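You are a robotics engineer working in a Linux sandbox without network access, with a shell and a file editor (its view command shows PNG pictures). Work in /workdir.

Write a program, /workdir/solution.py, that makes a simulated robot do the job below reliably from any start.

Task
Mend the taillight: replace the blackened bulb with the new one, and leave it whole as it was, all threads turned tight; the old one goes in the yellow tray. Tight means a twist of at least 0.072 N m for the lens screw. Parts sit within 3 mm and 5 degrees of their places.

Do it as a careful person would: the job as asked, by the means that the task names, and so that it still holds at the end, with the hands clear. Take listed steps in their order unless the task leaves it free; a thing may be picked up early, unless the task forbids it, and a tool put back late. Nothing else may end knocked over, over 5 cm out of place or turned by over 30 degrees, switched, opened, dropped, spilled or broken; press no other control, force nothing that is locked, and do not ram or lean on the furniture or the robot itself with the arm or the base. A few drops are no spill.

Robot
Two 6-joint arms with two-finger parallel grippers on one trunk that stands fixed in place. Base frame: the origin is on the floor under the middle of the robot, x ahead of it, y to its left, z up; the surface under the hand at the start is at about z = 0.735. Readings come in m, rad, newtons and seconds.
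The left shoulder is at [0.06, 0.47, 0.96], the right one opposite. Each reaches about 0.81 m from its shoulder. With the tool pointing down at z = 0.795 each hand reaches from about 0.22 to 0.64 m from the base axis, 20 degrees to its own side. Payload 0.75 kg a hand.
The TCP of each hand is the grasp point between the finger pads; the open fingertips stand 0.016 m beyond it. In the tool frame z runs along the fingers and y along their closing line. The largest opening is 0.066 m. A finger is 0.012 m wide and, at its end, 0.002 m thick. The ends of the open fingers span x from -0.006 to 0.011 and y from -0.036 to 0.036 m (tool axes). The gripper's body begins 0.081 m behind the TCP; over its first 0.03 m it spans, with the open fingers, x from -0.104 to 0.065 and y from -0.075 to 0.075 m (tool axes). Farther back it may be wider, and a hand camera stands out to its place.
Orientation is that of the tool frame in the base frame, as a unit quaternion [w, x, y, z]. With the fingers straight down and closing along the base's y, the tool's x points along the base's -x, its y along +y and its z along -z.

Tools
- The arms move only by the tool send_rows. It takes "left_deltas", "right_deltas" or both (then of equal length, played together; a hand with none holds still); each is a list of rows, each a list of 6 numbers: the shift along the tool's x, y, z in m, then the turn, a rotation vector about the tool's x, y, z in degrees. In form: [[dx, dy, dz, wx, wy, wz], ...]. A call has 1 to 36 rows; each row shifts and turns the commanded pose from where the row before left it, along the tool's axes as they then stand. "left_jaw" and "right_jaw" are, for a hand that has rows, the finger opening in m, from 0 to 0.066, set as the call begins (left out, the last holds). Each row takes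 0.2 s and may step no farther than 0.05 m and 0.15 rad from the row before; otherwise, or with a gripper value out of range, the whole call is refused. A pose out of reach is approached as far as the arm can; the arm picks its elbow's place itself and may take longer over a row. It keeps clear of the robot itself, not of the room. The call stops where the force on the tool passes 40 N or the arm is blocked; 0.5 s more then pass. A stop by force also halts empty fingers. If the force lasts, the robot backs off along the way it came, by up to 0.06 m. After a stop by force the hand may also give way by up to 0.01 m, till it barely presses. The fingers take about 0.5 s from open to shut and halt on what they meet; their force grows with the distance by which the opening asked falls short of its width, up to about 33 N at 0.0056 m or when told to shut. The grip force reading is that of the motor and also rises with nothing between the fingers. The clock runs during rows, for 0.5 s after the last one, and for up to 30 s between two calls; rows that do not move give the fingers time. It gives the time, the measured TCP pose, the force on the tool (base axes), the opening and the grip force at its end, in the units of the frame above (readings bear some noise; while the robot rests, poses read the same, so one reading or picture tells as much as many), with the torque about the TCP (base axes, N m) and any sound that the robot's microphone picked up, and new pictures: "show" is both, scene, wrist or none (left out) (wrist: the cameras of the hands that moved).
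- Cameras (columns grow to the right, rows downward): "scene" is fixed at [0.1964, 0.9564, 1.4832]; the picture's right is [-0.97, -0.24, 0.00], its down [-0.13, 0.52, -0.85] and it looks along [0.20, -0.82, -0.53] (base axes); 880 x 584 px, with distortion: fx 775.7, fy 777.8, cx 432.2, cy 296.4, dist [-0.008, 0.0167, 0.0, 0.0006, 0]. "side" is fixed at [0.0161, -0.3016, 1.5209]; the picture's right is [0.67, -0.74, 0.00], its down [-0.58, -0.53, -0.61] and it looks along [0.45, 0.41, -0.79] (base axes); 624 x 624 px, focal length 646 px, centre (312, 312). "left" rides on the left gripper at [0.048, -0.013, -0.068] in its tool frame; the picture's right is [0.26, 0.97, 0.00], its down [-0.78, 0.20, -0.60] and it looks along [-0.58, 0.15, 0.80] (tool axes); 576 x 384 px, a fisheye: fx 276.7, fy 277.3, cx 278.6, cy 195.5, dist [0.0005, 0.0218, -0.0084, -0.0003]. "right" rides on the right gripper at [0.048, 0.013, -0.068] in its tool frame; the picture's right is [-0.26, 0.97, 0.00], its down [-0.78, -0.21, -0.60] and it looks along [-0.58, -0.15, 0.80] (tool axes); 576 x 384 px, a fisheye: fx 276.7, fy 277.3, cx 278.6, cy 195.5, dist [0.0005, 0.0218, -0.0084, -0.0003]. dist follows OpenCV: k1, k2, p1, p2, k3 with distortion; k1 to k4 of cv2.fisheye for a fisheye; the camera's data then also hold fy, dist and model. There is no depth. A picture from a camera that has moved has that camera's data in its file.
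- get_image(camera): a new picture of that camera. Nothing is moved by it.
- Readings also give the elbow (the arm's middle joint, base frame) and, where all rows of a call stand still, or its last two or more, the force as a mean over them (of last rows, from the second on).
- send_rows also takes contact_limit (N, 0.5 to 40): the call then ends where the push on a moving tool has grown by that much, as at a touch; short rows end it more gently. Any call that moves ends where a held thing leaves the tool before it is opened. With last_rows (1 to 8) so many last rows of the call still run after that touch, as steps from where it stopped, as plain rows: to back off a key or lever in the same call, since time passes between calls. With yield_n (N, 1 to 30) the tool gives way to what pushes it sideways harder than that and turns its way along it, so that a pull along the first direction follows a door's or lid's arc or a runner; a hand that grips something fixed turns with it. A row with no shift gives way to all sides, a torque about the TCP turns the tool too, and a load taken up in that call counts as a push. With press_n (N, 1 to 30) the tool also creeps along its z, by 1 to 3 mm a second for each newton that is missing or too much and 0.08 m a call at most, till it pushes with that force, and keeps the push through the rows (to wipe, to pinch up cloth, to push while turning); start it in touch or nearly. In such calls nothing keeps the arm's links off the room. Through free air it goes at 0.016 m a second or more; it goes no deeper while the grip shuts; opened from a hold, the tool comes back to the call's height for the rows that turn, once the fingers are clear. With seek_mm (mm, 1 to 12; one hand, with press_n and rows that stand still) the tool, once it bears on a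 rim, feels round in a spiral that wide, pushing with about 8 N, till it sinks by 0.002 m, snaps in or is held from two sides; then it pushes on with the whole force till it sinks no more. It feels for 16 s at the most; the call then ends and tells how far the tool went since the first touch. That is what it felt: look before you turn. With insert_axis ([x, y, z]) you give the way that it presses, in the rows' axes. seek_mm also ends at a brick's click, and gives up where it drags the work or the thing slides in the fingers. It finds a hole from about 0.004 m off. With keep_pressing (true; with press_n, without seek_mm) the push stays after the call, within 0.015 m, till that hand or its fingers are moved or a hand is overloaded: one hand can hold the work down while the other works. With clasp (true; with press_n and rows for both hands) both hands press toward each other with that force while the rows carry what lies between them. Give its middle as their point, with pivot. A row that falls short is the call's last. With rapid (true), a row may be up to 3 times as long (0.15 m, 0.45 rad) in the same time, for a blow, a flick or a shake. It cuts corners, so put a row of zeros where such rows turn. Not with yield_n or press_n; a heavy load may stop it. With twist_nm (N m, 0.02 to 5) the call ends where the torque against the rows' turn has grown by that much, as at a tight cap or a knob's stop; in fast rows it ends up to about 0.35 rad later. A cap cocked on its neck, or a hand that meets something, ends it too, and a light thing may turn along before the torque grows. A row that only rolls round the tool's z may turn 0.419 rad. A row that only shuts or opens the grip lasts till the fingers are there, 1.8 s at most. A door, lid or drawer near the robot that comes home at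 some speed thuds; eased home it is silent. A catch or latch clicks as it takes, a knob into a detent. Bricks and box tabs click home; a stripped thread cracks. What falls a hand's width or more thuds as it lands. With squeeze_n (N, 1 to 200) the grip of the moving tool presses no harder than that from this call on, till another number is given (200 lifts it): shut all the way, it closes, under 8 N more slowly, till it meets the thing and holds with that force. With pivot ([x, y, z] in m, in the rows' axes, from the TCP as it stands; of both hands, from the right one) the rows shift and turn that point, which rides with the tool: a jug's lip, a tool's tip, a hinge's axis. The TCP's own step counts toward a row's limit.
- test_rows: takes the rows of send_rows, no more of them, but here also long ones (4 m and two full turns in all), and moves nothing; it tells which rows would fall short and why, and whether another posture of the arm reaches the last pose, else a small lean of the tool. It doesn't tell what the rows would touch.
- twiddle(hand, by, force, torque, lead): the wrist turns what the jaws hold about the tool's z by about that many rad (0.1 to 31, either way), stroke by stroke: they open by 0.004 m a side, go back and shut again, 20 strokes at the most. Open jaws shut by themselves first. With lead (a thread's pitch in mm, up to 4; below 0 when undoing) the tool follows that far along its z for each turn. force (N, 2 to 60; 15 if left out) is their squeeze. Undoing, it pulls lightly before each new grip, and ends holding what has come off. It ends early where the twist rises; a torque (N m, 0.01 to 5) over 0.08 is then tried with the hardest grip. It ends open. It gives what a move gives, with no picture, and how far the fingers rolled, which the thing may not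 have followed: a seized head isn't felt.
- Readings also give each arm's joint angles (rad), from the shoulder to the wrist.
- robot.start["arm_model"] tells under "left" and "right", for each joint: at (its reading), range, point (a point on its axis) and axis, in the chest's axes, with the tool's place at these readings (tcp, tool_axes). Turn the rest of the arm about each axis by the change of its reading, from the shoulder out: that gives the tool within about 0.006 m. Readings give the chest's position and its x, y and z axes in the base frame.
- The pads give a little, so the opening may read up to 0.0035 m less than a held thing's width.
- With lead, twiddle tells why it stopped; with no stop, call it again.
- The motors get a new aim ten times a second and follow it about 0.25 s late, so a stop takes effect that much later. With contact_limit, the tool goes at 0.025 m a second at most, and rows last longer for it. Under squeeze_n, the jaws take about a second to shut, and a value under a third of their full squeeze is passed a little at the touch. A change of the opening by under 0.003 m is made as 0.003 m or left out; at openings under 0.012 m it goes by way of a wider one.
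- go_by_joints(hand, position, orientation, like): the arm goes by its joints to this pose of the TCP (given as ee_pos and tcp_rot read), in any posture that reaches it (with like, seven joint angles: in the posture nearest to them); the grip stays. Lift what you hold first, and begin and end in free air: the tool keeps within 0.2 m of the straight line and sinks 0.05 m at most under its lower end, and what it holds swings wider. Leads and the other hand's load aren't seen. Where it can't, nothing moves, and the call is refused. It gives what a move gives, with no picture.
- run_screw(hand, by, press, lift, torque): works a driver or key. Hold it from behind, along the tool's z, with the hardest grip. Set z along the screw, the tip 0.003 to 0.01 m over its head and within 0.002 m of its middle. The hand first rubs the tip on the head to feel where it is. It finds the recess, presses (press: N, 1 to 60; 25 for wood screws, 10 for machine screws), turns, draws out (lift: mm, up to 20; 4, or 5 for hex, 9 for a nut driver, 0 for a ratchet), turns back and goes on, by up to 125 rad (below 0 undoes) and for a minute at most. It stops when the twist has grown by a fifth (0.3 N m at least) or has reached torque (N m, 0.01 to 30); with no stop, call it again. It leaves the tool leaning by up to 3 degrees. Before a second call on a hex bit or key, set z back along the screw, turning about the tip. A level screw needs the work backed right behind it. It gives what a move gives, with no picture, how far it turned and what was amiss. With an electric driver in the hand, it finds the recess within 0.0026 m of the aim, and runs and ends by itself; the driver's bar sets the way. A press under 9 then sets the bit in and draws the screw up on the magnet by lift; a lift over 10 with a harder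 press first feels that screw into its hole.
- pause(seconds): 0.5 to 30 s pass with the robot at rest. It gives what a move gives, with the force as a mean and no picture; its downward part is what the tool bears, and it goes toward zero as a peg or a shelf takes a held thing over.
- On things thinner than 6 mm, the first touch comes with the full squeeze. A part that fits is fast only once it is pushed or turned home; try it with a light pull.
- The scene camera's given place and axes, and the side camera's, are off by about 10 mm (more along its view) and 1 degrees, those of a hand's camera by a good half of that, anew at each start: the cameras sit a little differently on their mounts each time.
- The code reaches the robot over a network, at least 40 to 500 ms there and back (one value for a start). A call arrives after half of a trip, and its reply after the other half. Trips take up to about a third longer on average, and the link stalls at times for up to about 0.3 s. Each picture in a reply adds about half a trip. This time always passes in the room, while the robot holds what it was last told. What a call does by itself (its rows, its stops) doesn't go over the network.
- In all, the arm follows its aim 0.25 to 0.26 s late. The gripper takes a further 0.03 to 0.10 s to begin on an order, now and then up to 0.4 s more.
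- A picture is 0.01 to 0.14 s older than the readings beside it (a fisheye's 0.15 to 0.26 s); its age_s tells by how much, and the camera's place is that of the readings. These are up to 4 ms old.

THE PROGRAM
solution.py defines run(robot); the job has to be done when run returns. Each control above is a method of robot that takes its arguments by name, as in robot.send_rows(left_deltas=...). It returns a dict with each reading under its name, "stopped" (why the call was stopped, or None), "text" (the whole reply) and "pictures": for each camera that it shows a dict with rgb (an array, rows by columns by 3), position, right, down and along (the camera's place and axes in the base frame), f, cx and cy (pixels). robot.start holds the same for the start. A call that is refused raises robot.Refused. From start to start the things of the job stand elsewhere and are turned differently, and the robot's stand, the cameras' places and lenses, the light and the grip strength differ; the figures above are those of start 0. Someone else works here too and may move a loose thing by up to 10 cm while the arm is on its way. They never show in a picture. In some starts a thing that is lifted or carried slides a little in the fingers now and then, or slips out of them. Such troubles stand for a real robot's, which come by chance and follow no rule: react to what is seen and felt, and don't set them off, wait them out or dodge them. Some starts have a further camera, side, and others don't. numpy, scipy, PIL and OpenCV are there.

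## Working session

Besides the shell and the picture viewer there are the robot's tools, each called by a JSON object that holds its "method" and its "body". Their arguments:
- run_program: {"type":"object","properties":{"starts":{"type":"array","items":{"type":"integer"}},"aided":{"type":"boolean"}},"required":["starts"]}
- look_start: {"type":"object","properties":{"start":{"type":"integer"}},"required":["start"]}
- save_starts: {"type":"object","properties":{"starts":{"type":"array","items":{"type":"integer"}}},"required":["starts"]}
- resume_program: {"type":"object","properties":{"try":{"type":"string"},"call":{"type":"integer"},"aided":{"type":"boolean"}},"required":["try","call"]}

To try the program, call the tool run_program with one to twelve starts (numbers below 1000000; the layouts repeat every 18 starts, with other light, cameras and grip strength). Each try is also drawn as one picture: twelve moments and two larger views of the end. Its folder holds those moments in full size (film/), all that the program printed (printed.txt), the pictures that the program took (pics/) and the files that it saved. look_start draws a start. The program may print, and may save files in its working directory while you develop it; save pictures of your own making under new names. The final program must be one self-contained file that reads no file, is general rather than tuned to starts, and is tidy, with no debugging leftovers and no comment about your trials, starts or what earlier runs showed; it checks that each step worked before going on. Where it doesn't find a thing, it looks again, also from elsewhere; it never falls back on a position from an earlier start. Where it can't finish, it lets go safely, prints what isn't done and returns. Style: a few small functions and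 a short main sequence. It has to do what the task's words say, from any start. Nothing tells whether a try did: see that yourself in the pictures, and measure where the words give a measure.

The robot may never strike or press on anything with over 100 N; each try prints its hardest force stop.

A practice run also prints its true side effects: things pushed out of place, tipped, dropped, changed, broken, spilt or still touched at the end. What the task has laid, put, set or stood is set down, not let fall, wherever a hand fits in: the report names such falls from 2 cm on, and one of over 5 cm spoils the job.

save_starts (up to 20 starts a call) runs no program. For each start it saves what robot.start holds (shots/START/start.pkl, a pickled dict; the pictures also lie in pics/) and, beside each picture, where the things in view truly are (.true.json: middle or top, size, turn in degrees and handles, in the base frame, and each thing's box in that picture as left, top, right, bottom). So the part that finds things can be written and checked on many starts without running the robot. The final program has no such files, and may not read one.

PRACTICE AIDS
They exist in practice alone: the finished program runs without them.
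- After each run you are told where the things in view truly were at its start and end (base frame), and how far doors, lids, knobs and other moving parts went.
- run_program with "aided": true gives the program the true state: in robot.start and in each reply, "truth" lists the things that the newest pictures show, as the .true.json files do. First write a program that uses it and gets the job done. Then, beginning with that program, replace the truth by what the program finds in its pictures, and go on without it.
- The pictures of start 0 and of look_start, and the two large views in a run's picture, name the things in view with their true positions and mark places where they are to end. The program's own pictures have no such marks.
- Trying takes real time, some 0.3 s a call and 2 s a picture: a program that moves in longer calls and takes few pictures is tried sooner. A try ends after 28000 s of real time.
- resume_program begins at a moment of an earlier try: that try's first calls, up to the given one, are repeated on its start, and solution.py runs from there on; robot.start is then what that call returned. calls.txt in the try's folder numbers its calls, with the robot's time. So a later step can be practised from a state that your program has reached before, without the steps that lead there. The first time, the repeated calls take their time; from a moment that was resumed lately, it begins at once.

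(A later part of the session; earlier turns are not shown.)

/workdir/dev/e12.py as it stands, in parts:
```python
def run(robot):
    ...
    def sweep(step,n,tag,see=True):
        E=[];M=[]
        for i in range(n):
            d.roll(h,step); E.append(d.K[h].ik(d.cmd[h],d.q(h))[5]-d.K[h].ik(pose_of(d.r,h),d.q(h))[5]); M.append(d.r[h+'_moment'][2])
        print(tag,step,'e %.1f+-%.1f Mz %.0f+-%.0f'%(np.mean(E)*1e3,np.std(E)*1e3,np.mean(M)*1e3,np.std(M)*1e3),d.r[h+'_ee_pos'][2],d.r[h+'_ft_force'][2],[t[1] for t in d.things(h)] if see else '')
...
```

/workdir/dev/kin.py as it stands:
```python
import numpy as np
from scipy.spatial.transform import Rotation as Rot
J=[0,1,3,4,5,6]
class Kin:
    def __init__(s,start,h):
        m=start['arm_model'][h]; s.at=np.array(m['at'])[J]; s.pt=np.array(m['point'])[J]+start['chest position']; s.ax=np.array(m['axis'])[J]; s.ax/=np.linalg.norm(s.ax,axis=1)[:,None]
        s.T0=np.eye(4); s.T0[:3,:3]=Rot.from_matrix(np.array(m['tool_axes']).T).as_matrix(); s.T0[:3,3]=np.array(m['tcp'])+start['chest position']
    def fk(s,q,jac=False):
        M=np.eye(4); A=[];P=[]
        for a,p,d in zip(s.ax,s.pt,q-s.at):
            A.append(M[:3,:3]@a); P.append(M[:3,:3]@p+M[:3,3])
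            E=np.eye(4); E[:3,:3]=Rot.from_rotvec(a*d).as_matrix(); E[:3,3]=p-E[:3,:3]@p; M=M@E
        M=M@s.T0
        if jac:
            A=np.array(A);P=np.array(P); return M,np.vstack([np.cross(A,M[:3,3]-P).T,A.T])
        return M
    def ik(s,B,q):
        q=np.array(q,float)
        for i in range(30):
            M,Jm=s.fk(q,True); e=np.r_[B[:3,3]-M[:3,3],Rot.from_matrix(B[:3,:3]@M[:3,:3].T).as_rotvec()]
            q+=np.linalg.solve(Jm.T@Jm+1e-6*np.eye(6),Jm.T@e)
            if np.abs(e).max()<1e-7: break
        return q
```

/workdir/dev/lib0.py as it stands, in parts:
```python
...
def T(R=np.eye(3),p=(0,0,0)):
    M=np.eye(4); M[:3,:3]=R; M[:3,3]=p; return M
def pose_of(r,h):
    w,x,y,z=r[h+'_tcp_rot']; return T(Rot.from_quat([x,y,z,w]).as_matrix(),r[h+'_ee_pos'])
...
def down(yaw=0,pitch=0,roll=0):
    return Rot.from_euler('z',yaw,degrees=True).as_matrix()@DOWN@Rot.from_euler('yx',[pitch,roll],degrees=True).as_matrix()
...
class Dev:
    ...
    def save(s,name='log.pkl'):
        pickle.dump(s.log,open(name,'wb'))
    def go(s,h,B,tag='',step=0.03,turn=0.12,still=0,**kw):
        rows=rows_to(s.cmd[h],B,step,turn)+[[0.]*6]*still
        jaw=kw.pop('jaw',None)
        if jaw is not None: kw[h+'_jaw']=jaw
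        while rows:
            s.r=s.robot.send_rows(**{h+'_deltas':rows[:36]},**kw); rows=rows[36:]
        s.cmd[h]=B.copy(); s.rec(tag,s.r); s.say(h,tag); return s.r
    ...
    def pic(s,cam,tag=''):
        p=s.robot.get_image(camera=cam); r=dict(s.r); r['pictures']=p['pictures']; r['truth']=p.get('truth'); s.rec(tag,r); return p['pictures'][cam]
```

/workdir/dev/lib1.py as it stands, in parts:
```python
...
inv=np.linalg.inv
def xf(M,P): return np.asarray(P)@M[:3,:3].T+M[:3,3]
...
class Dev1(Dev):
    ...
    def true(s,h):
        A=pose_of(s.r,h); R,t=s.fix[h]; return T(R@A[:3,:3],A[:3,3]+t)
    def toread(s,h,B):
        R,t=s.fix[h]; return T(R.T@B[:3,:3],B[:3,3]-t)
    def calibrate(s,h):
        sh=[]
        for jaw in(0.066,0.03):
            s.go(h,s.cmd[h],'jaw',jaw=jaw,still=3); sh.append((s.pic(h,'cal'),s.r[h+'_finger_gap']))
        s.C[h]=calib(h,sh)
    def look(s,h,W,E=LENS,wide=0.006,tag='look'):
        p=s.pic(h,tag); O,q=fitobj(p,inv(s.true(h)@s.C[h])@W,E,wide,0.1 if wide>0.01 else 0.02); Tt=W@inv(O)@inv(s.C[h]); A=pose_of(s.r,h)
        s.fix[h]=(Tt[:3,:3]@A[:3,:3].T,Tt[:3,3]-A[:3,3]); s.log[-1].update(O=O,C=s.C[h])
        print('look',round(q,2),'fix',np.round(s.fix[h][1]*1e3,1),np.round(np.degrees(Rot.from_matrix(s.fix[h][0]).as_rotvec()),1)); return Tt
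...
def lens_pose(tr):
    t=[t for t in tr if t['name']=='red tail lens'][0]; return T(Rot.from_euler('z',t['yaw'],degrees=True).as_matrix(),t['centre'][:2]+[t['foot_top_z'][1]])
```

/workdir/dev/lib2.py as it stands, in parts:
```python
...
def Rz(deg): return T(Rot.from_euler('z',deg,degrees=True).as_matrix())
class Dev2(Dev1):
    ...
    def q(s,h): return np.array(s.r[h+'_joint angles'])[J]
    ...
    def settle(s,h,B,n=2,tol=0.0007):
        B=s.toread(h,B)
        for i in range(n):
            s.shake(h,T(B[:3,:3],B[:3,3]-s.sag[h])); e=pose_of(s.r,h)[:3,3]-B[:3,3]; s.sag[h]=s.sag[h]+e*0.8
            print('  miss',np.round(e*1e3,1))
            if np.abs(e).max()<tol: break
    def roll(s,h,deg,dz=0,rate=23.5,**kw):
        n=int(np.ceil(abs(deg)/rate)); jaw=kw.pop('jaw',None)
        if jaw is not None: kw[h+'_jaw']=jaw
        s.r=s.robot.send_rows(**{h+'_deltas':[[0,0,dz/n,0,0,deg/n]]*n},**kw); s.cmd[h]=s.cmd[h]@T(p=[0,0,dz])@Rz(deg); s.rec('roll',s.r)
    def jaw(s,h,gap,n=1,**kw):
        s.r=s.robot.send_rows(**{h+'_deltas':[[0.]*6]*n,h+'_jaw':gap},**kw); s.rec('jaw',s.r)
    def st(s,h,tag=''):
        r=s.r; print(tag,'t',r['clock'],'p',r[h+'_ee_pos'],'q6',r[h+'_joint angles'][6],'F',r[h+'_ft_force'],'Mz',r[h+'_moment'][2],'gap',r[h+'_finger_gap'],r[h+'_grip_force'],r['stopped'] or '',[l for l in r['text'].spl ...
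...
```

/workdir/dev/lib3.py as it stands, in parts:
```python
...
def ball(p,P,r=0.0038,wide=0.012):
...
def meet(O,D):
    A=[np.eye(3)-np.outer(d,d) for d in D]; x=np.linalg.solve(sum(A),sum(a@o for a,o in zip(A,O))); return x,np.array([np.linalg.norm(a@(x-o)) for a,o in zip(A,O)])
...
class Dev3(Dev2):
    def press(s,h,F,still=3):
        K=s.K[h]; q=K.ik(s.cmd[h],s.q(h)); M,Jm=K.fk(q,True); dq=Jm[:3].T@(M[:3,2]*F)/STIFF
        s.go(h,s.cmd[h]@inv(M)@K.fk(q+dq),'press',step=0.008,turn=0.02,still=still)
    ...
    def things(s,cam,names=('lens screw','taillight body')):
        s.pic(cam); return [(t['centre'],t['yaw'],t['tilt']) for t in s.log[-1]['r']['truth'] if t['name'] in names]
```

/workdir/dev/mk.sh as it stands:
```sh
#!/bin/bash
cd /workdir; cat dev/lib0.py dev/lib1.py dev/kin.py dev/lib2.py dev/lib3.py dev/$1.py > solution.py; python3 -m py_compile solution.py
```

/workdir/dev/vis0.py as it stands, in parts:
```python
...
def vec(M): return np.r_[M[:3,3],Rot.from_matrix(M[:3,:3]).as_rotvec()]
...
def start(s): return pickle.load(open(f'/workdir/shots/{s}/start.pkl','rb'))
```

```bash
cd /workdir
cat >> dev/lib3.py <<'E'
def rollto(d,h,q6):
    a=np.degrees(q6-d.K[h].ik(d.cmd[h],d.q(h))[5])
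    if abs(a)>1: d.roll(h,a)
def locate(d,h,S,gap=0.03):
    O=[];D=[]
    for k,q6 in enumerate((0.6,1.7,2.8)):
        rollto(d,h,q6); d.jaw(h,gap); p=d.pic(h,'tri'); M=pose_of(d.r,h)@d.C[h]; v,a,sc=ball(p,xf(inv(M),S)); O.append(M[:3,3]); D.append(M[:3,:3]@v)
    x,e=meet(O,D); print('tri',(x-S)*1e3,e*1e3); return x
def onscrew(d,h,W,sx):
    s=xf(W,[sx,0,0]); d.go(h,T(down(0),s+[0,0,0.08]),'over',jaw=0.04,still=3); d.look(h,W,wide=0.03)
    d.settle(h,T(down(0),s+[0,0,0.04]),1); d.look(h,W); d.settle(h,T(down(0),s+[0,0,0.028]),1); d.look(h,W)
    x=locate(d,h,xf(pose_of(d.r,h)@inv(d.true(h)),s+[0,0,0.002])); fx=d.fix[h]; d.fix[h]=(np.eye(3),np.zeros(3))
    R=d.cmd[h][:3,:3]; B=T(R,x-R@[0.001,0,0.0135]); d.jaw(h,0.018); d.settle(h,T(p=[0,0,0.004])@B,1); d.settle(h,B,1); d.fix[h]=fx
def undo(d,h):
    c=d.cmd[h].copy(); d.press(h,5); d.jaw(h,0.0,3); d.st(h); d.roll(h,-80,rate=12); d.go(h,c@Rz(-80)); d.roll(h,-240)
    for i in range(8):
        d.jaw(h,0.018,1); d.roll(h,320,-0.0007); d.jaw(h,0.0,1); d.roll(h,-320)
    d.st(h); d.jaw(h,0.02); d.go(h,T(p=[0,0,0.07])@d.cmd[h]); rollto(d,h,0.8); print(d.things(h))
E
cat > dev/e17.py <<'E'
def run(robot):
    d=Dev3(robot); W=lens_pose(robot.start['truth']); h='left'
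    d.go('right',T(down(0),[0.28,-0.33,1.0]),'park'); d.go(h,T(down(0),[0.24,0.10,0.86]),'c'); d.calibrate(h)
    onscrew(d,h,W,-0.046); undo(d,h); d.go(h,T(down(0),[0.28,0.33,1.0]),'park')
    h='right'; d.go(h,T(down(0),[0.24,-0.12,0.86]),'c'); d.calibrate(h); d.go(h,T(down(0),[0.24,-0.12,0.9]),'c')
    W=lens_pose(d.log[-1]['r'].get('truth') or robot.start['truth']) if 0 else W
    onscrew(d,h,W,0.046); undo(d,h)
    pickle.dump(dict(C=d.C,fix=d.fix,cmd=d.cmd,sag=d.sag),open('/workdir/dev/state2.pkl','wb')); d.save()
E
dev/mk.sh e17
```

```text
(no output)
```

{"method": "run_program", "body": {"starts": [6], "aided": true}}

```text
start 6: the program ran to its end; ended at 282 s after 131 calls; force stops 0; side effects: none; picture: runs/020_start6/film.png
truly, at the start (base frame, m): taillight body middle [0.351, -0.014, 0.767], turned -103.0 degrees; red tail lens middle [0.358, -0.015, 0.773], turned -103.0 degrees; new bulb middle [0.322, -0.201, 0.754], turned -106.0 degrees; lens screw middle [0.368, 0.029, 0.787], turned -103.0 degrees; lens screw middle [0.347, -0.06, 0.787], turned -103.0 degrees; yellow tray top [0.379, 0.145, 0.749], turned -85.0 degrees; orange cross screwdriver middle [0.26, -0.208, 0.76], turned -85.0 degrees; taillight parts board middle [0.337, -0.06, 0.746], turned -85.0 degrees; yellow tray middle [0.379, 0.145, 0.76], turned -85.0 degrees; taillight leaflet middle [0.669, -0.072, 0.868], turned -107.0 degrees
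truly, at the end (base frame, m): taillight body middle [0.348, -0.015, 0.767], turned -97.0 degrees; red tail lens middle [0.355, -0.015, 0.774], turned -97.0 degrees; new bulb middle [0.322, -0.201, 0.754], turned -106.0 degrees; lens screw middle [0.36, 0.03, 0.79], turned -33.0 degrees; lens screw middle [0.35, -0.061, 0.792], turned -87.0 degrees; yellow tray top [0.379, 0.145, 0.749], turned -85.0 degrees; taillight parts board middle [0.337, -0.06, 0.746], turned -85.0 degrees; orange cross screwdriver middle [0.26, -0.208, 0.76], turned -85.0 degrees; yellow tray middle [0.379, 0.145, 0.76], turned -85.0 degrees; taillight leaflet middle [0.669, -0.072, 0.868], turned -107.0 degrees
calib left [ 1.6668 -3.9459 -5.778   2.9009  1.5721  2.2567] 0.28422750592070245
look 0.95 fix [ -6.9 -16.6   1.5] [-4.5 -4.4 -3. ]
  miss [-0.8  2.4 -4.5]
look 0.92 fix [ -6.1 -16.1  -1.1] [-4.3 -4.5 -2.9]
  miss [ 2.3 -1.1  5.6]
look 0.96 fix [ -5.9 -15.9  -1. ] [-4.6 -4.5 -3. ]
tri [ 0.4147  0.4446 -0.1292] [0.1523 0.0133 0.1439]
  miss [ 0.1  0.4 -1.4]
  miss [-1.5  0.3  1.1]
 t 47.9 p [0.3718, 0.0475, 0.8127] q6 -0.827 F [-4.0, 6.4, 5.4] Mz 0.01 gap 0.0078 32.9  
 t 133.8 p [0.3738, 0.0465, 0.8232] q6 3.053 F [-4.2, 4.7, -0.8] Mz 0.04 gap 0.0 26.0  
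[([0.353, -0.015, 0.767], -100.0, 0), ([0.367, 0.029, 0.79], -37.0, 0), ([0.351, -0.061, 0.787], -100.0, 0)]
calib right [  7.4232  -0.8755 -13.8134   7.003    2.079    1.8981] 0.4585882903197447
look 0.88 fix [-2.1 -4.7  2.6] [-0.5  2.8 -9.1]
  miss [ 0.5 -2.1 -0.9]
look 0.97 fix [-0.7 -6.1  1.8] [ 0.2  3.  -9. ]
  miss [-0.1  0.   3.6]
look 0.92 fix [-0.5 -6.2  1.7] [ 0.   3.1 -9.1]
tri [ 0.3504 -0.1327  0.2227] [0.2196 0.0876 0.1495]
  miss [ 0.3  0.1 -1.1]
  miss [-0.7  1.2  1.6]
 t 188.9 p [0.3483, -0.0543, 0.81] q6 2.801 F [-1.9, -4.2, 4.6] Mz -0.01 gap 0.0078 32.6  
 t 275.7 p [0.3481, -0.0539, 0.8194] q6 -2.775 F [3.0, 5.6, -1.6] Mz -0.03 gap 0.0 23.4  
[([0.348, -0.015, 0.767], -97.0, 0), ([0.36, 0.03, 0.79], -33.0, 0), ([0.35, -0.061, 0.792], -87.0, 0)]
```

```bash
cd /workdir
python3 - <<'E'
import pickle,numpy as np
np.set_printoptions(precision=3,suppress=True,linewidth=200)
r=pickle.load(open('/workdir/shots/6/start.pkl','rb'))
for h in('left','right'):
    m=r['arm_model'][h]; print(h,np.array(m['at']),np.array(m['range']).tolist()); print(np.c_[m['point'],m['axis']]); print(m['tcp'],m['tool_axes'])
E
python3 - <<'E'
s=open('/workdir/dev/lib3.py').read()
s=s.replace("a=np.degrees(q6-d.K[h].ik(d.cmd[h],d.q(h))[5])","a=np.degrees(q6-d.K[h].ik(d.cmd[h],d.q(h))[5]*(1 if h=='right' else -1))")
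s=s.replace("def undo(d,h):","def undo(d,h,n=8):").replace("for i in range(8):\n        d.jaw(h,0.018,1); d.roll(h,320,-0.0007)","for i in range(n):\n        d.jaw(h,0.018,1); d.roll(h,320)")
open('/workdir/dev/lib3.py','w').write(s)
E
cat > dev/e18.py <<'E'
def run(robot):
    d=Dev3(robot); z=pickle.load(open('/workdir/dev/state2.pkl','rb')); d.C=z['C']; d.fix=z['fix']; d.cmd=z['cmd']; d.sag=z['sag']; W=lens_pose(robot.start['truth'])
    d.go('right',T(down(0),[0.28,-0.33,1.0]),'park'); h='left'; d.go(h,T(down(0),[0.3,0.10,0.9]),'c')
    onscrew(d,h,W,-0.046); undo(d,h,5); d.go(h,T(down(0),[0.28,0.33,1.0]),'park')
    h='right'; W=lens_pose(d.log[-2]['r']['truth']); yaw=np.degrees(np.arctan2(W[1,0],W[0,0]))+180; c=W[:3,3]
    d.go(h,T(down(0),[0.3,-0.1,0.9]),'c'); d.go(h,T(down(yaw),c+[0,0,0.08]),'over',jaw=0.066,still=3); d.look(h,W,wide=0.03)
    d.settle(h,T(down(yaw),c+[0,0,0.04]),2); d.look(h,W); d.settle(h,T(down(yaw),c+[0,0,-0.005]),2); d.pic(h)
    d.jaw(h,0,6,squeeze_n=15); d.st(h); d.pic(h)
    for dz in(0.012,0.012,0.012,0.04): d.go(h,T(p=[0,0,dz])@d.cmd[h],still=3); d.st(h); print(d.things(h,('lens screw','taillight body','red tail lens')))
    d.pic('scene'); d.go(h,T(p=[-0.08,-0.2,0.03])@d.cmd[h],still=3); d.pic(h)
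    h='left'
    for yw,dz in((0,0.1),(0,0.04),(60,0.04),(-60,0.04),(-120,0.03)): d.go(h,d.toread(h,T(down(yw),c+[0,0,dz])),still=3,jaw=0.05); d.pic(h)
    pickle.dump(dict(C=d.C,fix=d.fix,cmd=d.cmd,sag=d.sag,W=W),open('/workdir/dev/state3.pkl','wb')); d.save()
E
dev/mk.sh e18
```

```text
left [0.889 0.2   0.    1.295 0.001 1.661 0.885] [[-3.05433, 3.05433], [-1.81514, 1.22173], [0.0, 0.0], [0.03491, 3.10669], [-3.05433, 3.05433], [-1.8326, 2.19911], [-3.05433, 3.05433]]
[[ 0.06   0.47  -0.048  0.     0.    -1.   ]
 [ 0.06   0.47   0.     0.776  0.63   0.   ]
 [ 0.06   0.47   0.     0.     0.     0.   ]
 [ 0.134  0.378  0.282  0.776  0.63   0.   ]
 [ 0.26   0.224  0.297 -0.629  0.774 -0.075]
 [ 0.323  0.146  0.305  0.776  0.63  -0.001]
 [ 0.322  0.147  0.2    0.01  -0.011  1.   ]]
[0.321, 0.1484, 0.105] [[-0.9999, 0.0029, 0.0097], [0.003, 0.9999, 0.0112], [-0.0097, 0.0112, -0.9999]]
right [0.908 0.289 0.    1.381 0.001 1.487 0.902] [[-3.05433, 3.05433], [-1.81514, 1.22173], [0.0, 0.0], [0.03491, 3.10669], [-3.05433, 3.05433], [-1.8326, 2.19911], [-3.05433, 3.05433]]
[[ 0.06  -0.47  -0.048  0.     0.     1.   ]
 [ 0.06  -0.47   0.    -0.788  0.616  0.   ]
 [ 0.06  -0.47   0.     0.     0.     0.   ]
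 [ 0.148 -0.358  0.271 -0.788  0.616  0.   ]
 [ 0.27  -0.201  0.251  0.613  0.784 -0.099]
 [ 0.332 -0.122  0.241 -0.788  0.616  0.001]
 [ 0.331 -0.124  0.136 -0.01  -0.012 -1.   ]]
[0.3296, -0.1247, 0.0411] [[-0.9999, -0.0043, 0.0096], [-0.0044, 0.9999, -0.0116], [-0.0096, -0.0116, -0.9999]]
```

{"method": "resume_program", "body": {"try": "020_start6", "call": 131, "aided": true}}

```text
start 6: the program ran to its end; ended at 455 s after 82 calls; force stops 0; side effects: tail lens is still touched; picture: runs/021_start6/film.png
truly, at the start (base frame, m): taillight body middle [0.351, -0.014, 0.767], turned -103.0 degrees; red tail lens middle [0.358, -0.015, 0.773], turned -103.0 degrees; new bulb middle [0.322, -0.201, 0.754], turned -106.0 degrees; lens screw middle [0.368, 0.029, 0.787], turned -103.0 degrees; lens screw middle [0.347, -0.06, 0.787], turned -103.0 degrees; yellow tray top [0.379, 0.145, 0.749], turned -85.0 degrees; orange cross screwdriver middle [0.26, -0.208, 0.76], turned -85.0 degrees; taillight parts board middle [0.337, -0.06, 0.746], turned -85.0 degrees; yellow tray middle [0.379, 0.145, 0.76], turned -85.0 degrees; taillight leaflet middle [0.669, -0.072, 0.868], turned -107.0 degrees
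truly, at the end (base frame, m): taillight body middle [0.253, -0.221, 0.87], turned -75.0 degrees; red tail lens middle [0.26, -0.22, 0.88], turned -75.0 degrees; new bulb middle [0.322, -0.201, 0.754], turned -106.0 degrees; lens screw middle [0.248, -0.176, 0.894], turned -19.0 degrees; lens screw middle [0.271, -0.264, 0.894], turned -65.0 degrees; yellow tray top [0.379, 0.145, 0.749], turned -85.0 degrees; taillight parts board middle [0.337, -0.06, 0.746], turned -85.0 degrees; orange cross screwdriver middle [0.26, -0.208, 0.76], turned -85.0 degrees; yellow tray middle [0.379, 0.145, 0.76], turned -85.0 degrees; taillight leaflet middle [0.669, -0.072, 0.868], turned -107.0 degrees; yellow patch lead middle [0.464, -0.565, 0.737]
look 0.98 fix [ -8.  -14.8   1.7] [-5.1 -4.8 -2.8]
  miss [17.1  1.1  2.5]
look 1.0 fix [ -6.2 -15.7  -0.8] [-3.9 -4.4 -2.3]
  miss [ 6.7 -7.3  0.7]
look 0.98 fix [ -6.9 -15.7  -1. ] [-4.6 -4.9 -2.5]
tri [0.3379 0.4288 3.0771] [0.223  0.2245 0.2614]
  miss [-2.  -5.2 -2.6]
  miss [-4.5 -1.9 -0. ]
 t 326.1 p [0.358, 0.0455, 0.8144] q6 -2.18 F [3.6, -6.5, 7.0] Mz 0.03 gap 0.0078 33.3  
 t 378.8 p [0.3625, 0.046, 0.8178] q6 2.513 F [-0.8, 1.2, 0.9] Mz -0.01 gap 0.0 25.9  
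[([0.337, -0.025, 0.767], -75.0, 0), ([0.332, 0.021, 0.791], -18.0, 0), ([0.356, -0.068, 0.792], -65.0, 0)]
look 0.92 fix [ 1.7 -5.6  4.2] [-1.   2.3 -5.9]
  miss [ 0.2 -1.7  0.1]
  miss [ 0.1  0.5 -0.9]
look 0.85 fix [ 3.3 -7.6  2.5] [-0.1  3.  -6.3]
  miss [-0.7  0.9  2.6]
  miss [-0.3 -2.1 -1.5]
 t 420.5 p [0.3405, -0.0171, 0.7865] q6 -0.902 F [0.3, 0.1, 0.3] Mz 0.05 gap 0.0554 12.4  
 t 422.7 p [0.3386, -0.0202, 0.7896] q6 -0.902 F [0.4, 0.9, -4.5] Mz 0.01 gap 0.0554 13.1  
[([0.335, -0.028, 0.767], -75.0, 0), ([0.341, -0.026, 0.777], -75.0, 1), ([0.329, 0.018, 0.791], -18.0, 0), ([0.353, -0.071, 0.792], -64.0, 0)]
 t 425.0 p [0.3381, -0.0208, 0.7978] q6 -0.902 F [1.8, 2.8, -6.1] Mz 0.04 gap 0.0554 12.3  
[([0.334, -0.029, 0.775], -75.0, 1), ([0.34, -0.027, 0.786], -75.0, 2), ([0.328, 0.017, 0.798], -18.0, 1), ([0.352, -0.071, 0.8], -65.0, 1)]
 t 427.2 p [0.3387, -0.0205, 0.8098] q6 -0.906 F [0.4, 1.6, -6.0] Mz 0.01 gap 0.0554 12.3  
[([0.334, -0.029, 0.787], -75.0, 1), ([0.341, -0.027, 0.797], -74.0, 2), ([0.328, 0.018, 0.81], -18.0, 1), ([0.353, -0.071, 0.812], -64.0, 1)]
 t 429.6 p [0.3389, -0.0196, 0.85] q6 -0.911 F [0.9, 1.9, -6.5] Mz 0.02 gap 0.0554 12.2  
[([0.334, -0.028, 0.827], -74.0, 1), ([0.341, -0.025, 0.838], -74.0, 2), ([0.329, 0.019, 0.85], -18.0, 1), ([0.353, -0.07, 0.852], -64.0, 1)]
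```

```bash
cd /workdir
python3 - <<'E'
import pickle
L=pickle.load(open('/workdir/runs/020_start6/log.pkl','rb'))
print({l for x in L for l in x['r']['text'].split('\n') if not l.startswith(('left','right','chest','clock'))},{x['r']['stopped'] for x in L})
E
cat > dev/core.py <<'E'
"""Mend the taillight: lens off, old bulb into the tray, new bulb in, lens on, all threads tight."""
import cv2
import numpy as np
from numpy.linalg import inv, norm
from scipy.ndimage import gaussian_filter, map_coordinates
from scipy.optimize import least_squares
from scipy.spatial.transform import Rotation


class Trouble(Exception):
    """A step cannot be finished."""


# ---------------------------------------------------------------- geometry

X, Y, Z = np.eye(3)


def frame(position=(0, 0, 0), turn=(0, 0, 0)):
    """A pose from a position and a rotation vector or matrix."""
    pose = np.eye(4)
    pose[:3, :3] = turn if np.ndim(turn) == 2 else Rotation.from_rotvec(turn).as_matrix()
    pose[:3, 3] = position
    return pose


def apply(pose, points):
    return np.asarray(points) @ pose[:3, :3].T + pose[:3, 3]


def rotvec(matrix):
    return Rotation.from_matrix(matrix[:3, :3]).as_rotvec()


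def unit(vector):
    return vector / (norm(vector, axis=-1, keepdims=True) + 1e-12)


def yaw_of(pose):
    return np.arctan2(pose[1, 0], pose[0, 0])


def down(position, yaw=0.0):
    """The tool pointing down; at yaw 0 its camera is on the robot's side."""
    return frame(position, yaw * Z) @ np.diag([-1.0, 1, -1, 1])


def between(start, end, step, turn):
    """Poses on the straight way from start to end, without the first."""
    shift, twist = end[:3, 3] - start[:3, 3], rotvec(inv(start) @ end)
    count = int(max(1, np.ceil(norm(shift) / step), np.ceil(norm(twist) / turn)))
    return [frame(t * shift) @ start @ frame(turn=t * twist) for t in np.arange(1, count + 1) / count]


# ---------------------------------------------------------------- arms

JOINTS = [0, 1, 3, 4, 5, 6]
FRICTION = np.array([0.003, 0.014, 0.011, 0.006, 0.006, 0.004])   # rad by which a joint trails its aim
STIFFNESS = np.array([140, 160, 140, 30, 30, 10.0])               # N m / rad
ROLL_LIMIT = 2.9
TIP = 0.016                                                       # fingertips beyond the TCP
MOUNTS = {"left": frame([0.0475, -0.0127, -0.068], [-0.5436, -0.4177, 1.2641]),
          "right": frame([0.0475, 0.0127, -0.068], [-0.4479, -0.5828, 1.7599])}


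class Arm:
    """One arm and its camera. All poses are in the base frame as this arm reads it."""

    def __init__(self, robot, name):
        self.robot, self.name, self.reading = robot, name, robot.start
        model, chest = robot.start["arm_model"][name], np.array(robot.start["chest position"])
        self.zero = np.array(model["at"])[JOINTS]
        self.points = np.array(model["point"])[JOINTS] + chest
        self.axes = unit(np.array(model["axis"])[JOINTS])
        self.tool = frame(model["tcp"] + chest, rotvec(np.array(model["tool_axes"]).T))
        self.shoulder = self.points[1]
        self.spin = np.sign(self.axes[5] @ self.tool[:3, 2])
        self.mount = MOUNTS[name]
        self.aim = self.pose()
        self.sag = np.zeros(6)

    def read(self, key):
        return np.array(self.reading[f"{self.name}_{key}"])

    def pose(self):
        return frame(self.read("ee_pos"), Rotation.from_quat(np.roll(self.read("tcp_rot"), -1)).as_matrix())

    def forward(self, joints):
        """The tool's pose and the Jacobian at these joint angles."""
        pose, axes, points = np.eye(4), [], []
        for axis, point, angle in zip(self.axes, self.points, joints - self.zero):
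            axes.append(pose[:3, :3] @ axis)
            points.append(apply(pose, point))
            pose = pose @ frame(point, axis * angle) @ frame(-point)
        pose = pose @ self.tool
        return pose, np.vstack([np.cross(axes, pose[:3, 3] - points).T, np.transpose(axes)])

    def joints(self, target):
        """The joint angles for a pose, in the arm's present posture."""
        joints = self.read("joint angles")[JOINTS]
        for _ in range(80):
            pose, jacobian = self.forward(joints)
            error = np.r_[target[:3, 3] - pose[:3, 3], rotvec(target @ inv(pose))]
            if norm(error) < 1e-7:
                break
            twist = rotvec(inv(pose) @ target)[2]
            if abs(twist) > 0.5:
                joints[5] += self.spin * twist
                continue
            change = np.linalg.solve(jacobian.T @ jacobian + 1e-5 * np.eye(6), jacobian.T @ error)
            joints += change / max(1, 3 * np.abs(change).max())
            joints[2] = max(joints[2], 0.1)
        joints[5] = (joints[5] + np.pi) % (2 * np.pi) - np.pi
        return joints

    def wrist(self, target=None):
        """The wrist's roll at a pose, counted about the tool's z."""
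        return self.spin * self.joints(self.aim if target is None else target)[5]

    def stretch(self, target):
        """How far the wrist is from the shoulder at a pose."""
        return norm(apply(target, -0.2 * Z) - self.shoulder)

    def send(self, poses, jaw=None, **options):
        """Run through commanded poses, a row each. Tells why it stopped early, if it did."""
        if jaw is not None:
            options[f"{self.name}_jaw"] = float(jaw)
        for first in range(0, len(poses), 36):
            part = poses[first:first + 36]
            steps = [inv(a) @ b for a, b in zip([self.aim] + part, part)]
            rows = [np.round(np.r_[s[:3, 3], np.degrees(rotvec(s))], 8).tolist() for s in steps]
            self.reading = self.robot.send_rows(**{f"{self.name}_deltas": rows}, **options)
            if self.reading["stopped"]:
                self.aim = self.pose()
                return self.reading["stopped"]
            self.aim = part[-1]

    def grip(self, opening, squeeze=200, rows=1):
        """Set the jaws and tell their gap."""
        self.send([self.aim] * rows, opening, squeeze_n=squeeze)
        return float(self.read("finger_gap"))

    def roll(self, angle, rate=0.41, **options):
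        return self.send(between(self.aim, self.aim, 1, 1)[:0] + [
            self.aim @ frame(turn=a * Z) for a in np.linspace(0, angle, int(abs(angle) / rate) + 2)[1:]], **options)

    def roll_to(self, wrist, **options):
        return self.roll(wrist - self.wrist(), **options)

    def move(self, target, step=0.03, **options):
        """Go straight to a pose; a large roll is made first, the way round that the wrist allows."""
        if abs(self.wrist(target) - self.wrist()) > 0.8:
            self.roll_to(self.wrist(target))
        return self.send(between(self.aim, target, step, 0.13) + [target], **options)

    def shifted(self, pose, change):
        """A pose after a small change of its joint angles."""
        joints = self.joints(pose)
        return pose @ inv(self.forward(joints)[0]) @ self.forward(joints + change)[0]

    def miss(self, target):
        """The change of the joint angles that is still needed to reach a pose."""
        return self.joints(target) - self.joints(self.pose())

    def settle(self, target, tolerance=0.001, tries=3):
        """Come to rest at a pose: a fading shake of the joints frees them of their friction."""
        for _ in range(tries):
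            poses = [self.aim]
            for count, size in enumerate([0, *np.linspace(1.4, 0.4, 8), 0]):
                pose = self.shifted(target, self.sag + FRICTION * [1, 1, -1, 1, 1, 1] * size * (-1) ** count)
                poses += between(poses[-1], pose, 0.03, 0.13) + [pose]
            self.send(poses[1:])
            self.sag += 0.8 * self.miss(target)
            if norm(self.pose()[:3, 3] - target[:3, 3]) < tolerance:
                break

    def press(self, force):
        """Push along the tool's z by this much more, with no pull to the side."""
        pose, jacobian = self.forward(self.joints(self.aim))
        target = self.shifted(self.aim, jacobian[:3].T @ pose[:3, 2] * force / STIFFNESS)
        return self.send(between(self.aim, target, 0.008, 0.02) + [target] * 2)
E
cat > dev/t1.py <<'E'
np.set_printoptions(precision=1,suppress=True,linewidth=200)
def run(robot):
    import pickle
    L,R=Arm(robot,'left'),Arm(robot,'right'); L.move(down([0.25,0.35,1.0])); a=R; rng=np.random.default_rng(0); log=[]
    B=down([0.36,-0.02,0.88]); a.move(B); a.settle(B,0,3); print('sag',a.sag*1e3)
    def note(tag,T):
        log.append((tag,a.reading['clock'],a.joints(a.aim),a.joints(a.pose()),a.joints(T))); return (a.pose()[:3,3]-T[:3,3])*1e3
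    for i in range(14):
        T=frame(rng.uniform(-1,1,3)*[0.004,0.004,0.012])@B; out=[]
        for k in range(3):
            e=a.miss(T); push=FRICTION*np.clip(e/0.001,-1,1)
            a.send([a.shifted(T,a.sag+push)]*3+[a.shifted(T,a.sag)]); out.append(note('n%d'%k,T))
        a.send([a.aim]*15); out.append(note('w',T)); print(*out)
    for i in range(6):
        T=frame(rng.uniform(-1,1,3)*[0.004,0.004,0.012])@B; a.settle(T,0,1); print('s',note('s',T))
    pickle.dump(log,open('log.pkl','wb'))
E
cat > dev/mk.sh <<'E'
#!/bin/bash
cd /workdir/dev; cat $(for f in "$@"; do echo $f.py; done) > ../solution.py; python3 -m py_compile ../solution.py
E
dev/mk.sh core t1
```

```text
set() {None}
```

{"method": "run_program", "body": {"starts": [6], "aided": true}}

```text
start 6: the program ran to its end; ended at 176 s after 67 calls; force stops 0; side effects: none; picture: runs/022_start6/film.png
truly, at the start (base frame, m): taillight body middle [0.351, -0.014, 0.767], turned -103.0 degrees; red tail lens middle [0.358, -0.015, 0.773], turned -103.0 degrees; new bulb middle [0.322, -0.201, 0.754], turned -106.0 degrees; lens screw middle [0.368, 0.029, 0.787], turned -103.0 degrees; lens screw middle [0.347, -0.06, 0.787], turned -103.0 degrees; yellow tray top [0.379, 0.145, 0.749], turned -85.0 degrees; orange cross screwdriver middle [0.26, -0.208, 0.76], turned -85.0 degrees; taillight parts board middle [0.337, -0.06, 0.746], turned -85.0 degrees; yellow tray middle [0.379, 0.145, 0.76], turned -85.0 degrees; taillight leaflet middle [0.669, -0.072, 0.868], turned -107.0 degrees
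truly, at the end (base frame, m): taillight body middle [0.351, -0.014, 0.767], turned -103.0 degrees; red tail lens middle [0.358, -0.015, 0.773], turned -103.0 degrees; new bulb middle [0.322, -0.201, 0.754], turned -106.0 degrees; lens screw middle [0.368, 0.029, 0.787], turned -103.0 degrees; lens screw middle [0.347, -0.06, 0.787], turned -103.0 degrees; yellow tray top [0.379, 0.145, 0.749], turned -85.0 degrees; taillight parts board middle [0.337, -0.06, 0.746], turned -85.0 degrees; yellow tray middle [0.379, 0.145, 0.76], turned -85.0 degrees; orange cross screwdriver middle [0.26, -0.208, 0.76], turned -85.0 degrees; taillight leaflet middle [0.669, -0.072, 0.868], turned -107.0 degrees; orange work shirt middle [0.539, 0.445, 0.781], its own corners (two of the hem, then the upper outer ends) [[0.499, 0.485, 0.737], [0.433, 0.411, 0.737], [0.555, 0.385, 0.736], [0.463, 0.552, 0.736]], the middle of its top edge [0.54, 0.447, 0.737], 12% lying open
sag [ -0.1 -12.    4.7   1.4  -3.3   2.8]
[ 0.  -1.6  0.2] [ 0.1 -0.7  2.1] [-0.1 -0.2  0.6] [ 0.  -0.1  0.9]
[ 1.1 -0.2  1.2] [0.6 0.7 2.7] [ 0.9 -0.8  0.8] [ 1.4 -0.   0.9]
[1.8 0.9 1.2] [-0.5  0.5 -1.1] [-0.4  0.2 -1.6] [-0.4 -0.  -1.4]
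[-0.7 -0.9  0.2] [0.4 1.  2.2] [-0.6 -0.4 -2. ] [ 0.1 -0.1 -1. ]
[ 1.5 -0.3  4.6] [ 0.2 -0.6  3.5] [ 0.7 -1.1  0.7] [ 0.6 -0.6 -0.4]
[-0.9  1.9  3.2] [-0.9 -1.8 -2.2] [-0.2  0.4  0.9] [-0.   0.4  1.4]
[ 0.7 -0.7  1.5] [-0.4 -1.2 -1. ] [ 0.  -0.1  3.1] [0.  0.1 3.3]
[-0.7  1.4  0.3] [-0.8 -1.  -1.6] [0.1 0.9 0.9] [0.2 0.8 1. ]
[ 1.7 -0.1  2.6] [-0.5 -2.6 -1.9] [-0.1 -0.3 -0.6] [-0.  -0.4 -0.1]
[-0.2 -0.8  3.4] [1.  0.3 2.7] [-1.  -1.5 -0. ] [ 0.3 -0.7  1.9]
[ 0.4 -1.2  0.2] [-0.5 -1.4 -2.7] [ 0.6 -0.3  1.1] [ 0.5 -0.2  1.4]
[-0.1 -1.1 -0.4] [1.1 0.1 1.4] [ 0.8 -0.1  1.9] [0.8 0.1 2.1]
[-0.3 -1.1 -2. ] [-0.1 -0.6  1.1] [ 0.5 -0.8  1.9] [ 0.7 -0.7  2.4]
[-0.6 -1.3 -0.7] [-0.4 -0.2  0.7] [-0.2 -0.9  0.7] [ 0.  -0.6  1. ]
s [1.8 0.3 3.3]
s [-0.8 -0.6 -1.5]
s [ 0.2  0.  -2.7]
s [-0.3  0.1  2.9]
s [ 0.2 -0.5 -2.8]
s [-1.5  1.   0.6]
```

```bash
cd /workdir; python3 - <<'E'
import pickle,numpy as np
np.set_printoptions(precision=1,suppress=True,linewidth=200)
L=pickle.load(open('runs/022_start6/log.pkl','rb'))
for i,(tag,t,c,q,T) in enumerate(L):
    if 0<i<25 or tag=='s': print(tag,'need',(T-L[i-1][3])*1e3,'left',(T-q)*1e3,'c-q',(c-q)[1:3]*1e3)
E
```

```text
n1 need [ 1.2  4.2 -7.1  1.1  1.2 -3.1] left [ 0.2  5.1 -2.2  1.7 -1.8 -0.2] c-q [-6.9  2.5]
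n2 need [ 0.2  5.1 -2.2  1.7 -1.8 -0.2] left [ 0.   1.4 -0.5  0.  -0.9  0. ] c-q [-10.6   4.2]
w need [ 0.   1.4 -0.5  0.  -0.9  0. ] left [ 0.5  2.5 -1.5 -1.1  0.6  0.7] c-q [-9.5  3.2]
n0 need [ 12.6 -12.5 -45.1  -1.1  59.3  12.9] left [-0.6  3.  -1.4  6.8  2.8  0.2] c-q [-9.   3.2]
n1 need [-0.6  3.  -1.4  6.8  2.8  0.2] left [ 1.4  2.6  4.4 -3.3 -1.9 -2. ] c-q [-9.4  9. ]
n2 need [ 1.4  2.6  4.4 -3.3 -1.9 -2. ] left [ 0.7 -0.5  3.6  3.9 -5.3  0.1] c-q [-12.5   8.2]
w need [ 0.7 -0.5  3.6  3.9 -5.3  0.1] left [ 0.7  1.8 -0.3  4.   3.4 -0. ] c-q [-10.2   4.4]
n0 need [ -7.3  18.1  -0.2   4.  -12.9  -8. ] left [ 1.1 -3.3 10.   2.3 -2.8  0.7] c-q [-15.3  14.7]
n1 need [ 1.1 -3.3 10.   2.3 -2.8  0.7] left [-1.6 -3.1  1.7  1.1 -0.4 -1.8] c-q [-15.1   6.4]
n2 need [-1.6 -3.1  1.7  1.1 -0.4 -1.8] left [-1.1 -2.6 -0.7  1.1  1.7 -1.3] c-q [-14.6   3.9]
w need [-1.1 -2.6 -0.7  1.1  1.7 -1.3] left [-0.9 -1.7 -1.7  1.1  1.8 -1.1] c-q [-13.7   2.9]
n0 need [ -4.2  19.1   3.9   1.1 -24.7  -4.5] left [ -0.3   7.6 -13.3   0.6   8.5  -0.4] c-q [-4.4 -8.7]
n1 need [ -0.3   7.6 -13.3   0.6   8.5  -0.4] left [ 0.5  0.5  6.7 -2.3 -3.9  0.9] c-q [-11.5  11.4]
n2 need [ 0.5  0.5  6.7 -2.3 -3.9  0.9] left [-0.9 -0.4 -5.9  1.1  4.7 -7.1] c-q [-12.4  -1.2]
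w need [-0.9 -0.4 -5.9  1.1  4.7 -7.1] left [ 0.3 -0.8 -1.9 -0.   2.6 -5.7] c-q [-12.8   2.8]
n0 need [ -5.2 -40.7  12.5  -0.   28.2 -11.2] left [ 1.8  4.4  7.6  2.2 -8.  -4.6] c-q [-7.6 12.2]
n1 need [ 1.8  4.4  7.6  2.2 -8.  -4.6] left [ 1.4  5.8  1.2 -1.1 -5.4  1.6] c-q [-6.2  5.9]
n2 need [ 1.4  5.8  1.2 -1.1 -5.4  1.6] left [ 0.2  1.7 -0.8  5.7 -2.  -2.9] c-q [-10.3   3.9]
w need [ 0.2  1.7 -0.8  5.7 -2.  -2.9] left [-0.3  3.  -6.9  5.1  7.3 -3.3] c-q [-9.  -2.3]
n0 need [ 14.9  17.7 -18.6   5.1   4.3  11.9] left [-4.1  1.3  8.4  2.3 -5.9 -2.6] c-q [-10.7  13.1]
n1 need [-4.1  1.3  8.4  2.3 -5.9 -2.6] left [ -0.2   1.5 -10.2   1.6   2.6  -4.5] c-q [-10.5  -5.5]
n2 need [ -0.2   1.5 -10.2   1.6   2.6  -4.5] left [-0.3  1.3  0.7 -1.1 -0.3 -4.1] c-q [-10.7   5.4]
w need [-0.3  1.3  0.7 -1.1 -0.3 -4.1] left [-0.   1.2  2.5 -1.1 -2.  -3.8] c-q [-10.8   7.1]
n0 need [ -5.1   2.6  42.   -1.1 -42.9  -8.9] left [-0.3  1.3  2.7  5.7 -5.2 -5.6] c-q [-10.7   7.4]
s need [-4.8  0.1 -2.5  1.7  3.6 -5.2] left [ 2.1  2.3  7.1  1.1 -3.8 -4.1] c-q [-9.7 11.7]
s need [-2.4 -0.2 -7.4  1.1 13.1 -8.6] left [-0.2 -1.9 -1.5 -1.1 -2.2  4. ] c-q [-12.1   8.8]
s need [ 14.7  -3.2 -12.5  -1.1  10.1  18.9] left [ 0.7 -1.5 -6.4 -1.1  9.6  0.9] c-q [-13.2   2.7]
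s need [ -0.8  18.5  16.2  -1.1 -33.1  -0.7] left [-0.6  3.2  3.9  0.  -7.1 -0.6] c-q [-9.6  7.8]
s need [ -7.7 -24.5  23.   -0.    1.5  -7.7] left [ 0.  -4.2 -1.9  2.3  2.8 -2.5] c-q [-14.5   5.2]
s need [ -5.   16.   -6.3   2.3 -12.9  -7.5] left [-2.6  5.8 -8.8 -1.7  9.1 -0.2] c-q [-7.8 -3.3]
```

```bash
cd /workdir/dev; python3 - <<'E'
from vis0 import *; from kin import *
np.set_printoptions(precision=1)
L=pickle.load(open('/workdir/runs/011_start6/log.pkl','rb')); h='right'; K=Kin(L[0]['r'],h); last=None
for l in L[2:]:
    r=l['r']
    if r['clock']==last: continue
    last=r['clock']; q=np.array(r[h+'_joint angles'])[J]; M=pose_of(r,h); F=K.fk(q)
    print(l['tag'],np.round(q*1e3).astype(int),(M[:3,3]-F[:3,3])*1e3,vec(M@inv(F))[3:]*1e3,r[h+'_tcp_rot'])
E
```

```text
c [1096  295 1861   -3  976 1098] [ 0.5  0.1 -0.1] [ 0.6  1.4 -0.9] [0.003, 0.001, 1.0, 0.004]
jaw [1096  295 1864   -5  972 1100] [ 0.3 -0.2 -0.4] [ 0.5  1.3 -2. ] [0.004, 0.002, 1.0, 0.004]
jaw [1096  297 1866   -7  970 1101] [0.2 0.  0.4] [-1.   1.8 -2.2] [0.004, 0.002, 1.0, 0.002]
over [ 962  607 1328   -2 1204 2875] [ 0.4 -0.2 -0. ] [-0.8 -0.1 -1.5] [0.001, 0.818, 0.576, 0.001]
shake [ 991  656 1365  -68 1079 2833] [0.  0.6 0.1] [ 0.4 -1.2  1.4] [0.022, 0.786, 0.617, 0.03]
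shake [ 993  703 1309  -63 1136 2819] [0.1 0.4 0.1] [ 1.5 -1.3 -0.4] [0.028, 0.783, 0.621, 0.007]
roll [ 993  703 1307  -61 1134 1784] [ 0.1  0.1 -0.1] [ 0.1 -1.5  1.6] [0.028, 0.373, 0.928, -0.006]
jaw [ 993  703 1307  -61 1134 1782] [-0.1  0.1  0. ] [ 0.2 -1.6 -0.4] [0.028, 0.373, 0.928, -0.006]
roll [ 993  703 1304  -61 1141  735] [-0.4 -0.1 -0.1] [-1.4  0.6  0.1] [0.019, -0.141, 0.99, -0.021]
jaw [ 993  703 1304  -61 1143  733] [-0.2  0.4 -0. ] [ 2.3 -0.3  0.5] [0.019, -0.142, 0.989, -0.02]
roll [ 993  703 1304  -61 1138 -314] [-0.   0.4  0.4] [ 1.9 -1.2  0.7] [0.009, -0.618, 0.786, -0.026]
jaw [ 993  703 1304  -61 1138 -316] [-0.   0.3  0.4] [ 0.4 -2.5 -0. ] [0.009, -0.618, 0.785, -0.027]
roll [  993   702  1304   -61  1140 -1360] [ 0.1  0.2 -0.1] [-0.4 -1.1  1.3] [0.007, 0.928, -0.372, 0.027]
jaw [  993   702  1304   -61  1140 -1361] [ 0.1  0.2 -0.1] [-0.3 -1.1  0.3] [0.007, 0.928, -0.372, 0.027]
roll [  993   702  1307   -61  1138 -2405] [0.1 0.3 0.2] [ 0.3 -2.2  1.6] [0.02, 0.99, 0.141, 0.02]
jaw [  993   702  1307   -61  1138 -2407] [0.1 0.4 0.3] [ 0.4 -2.3 -0.4] [0.02, 0.99, 0.141, 0.02]
roll [ 993  702 1306  -61 1138 2817] [-0.1  0.1  0.2] [-0.7  1.1  0.1] [0.027, 0.783, 0.622, 0.006]
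jaw [ 993  702 1306  -59 1136 2819] [-0.   0.2  0.1] [-0.6  0.4  1.3] [0.026, 0.783, 0.621, 0.007]
```

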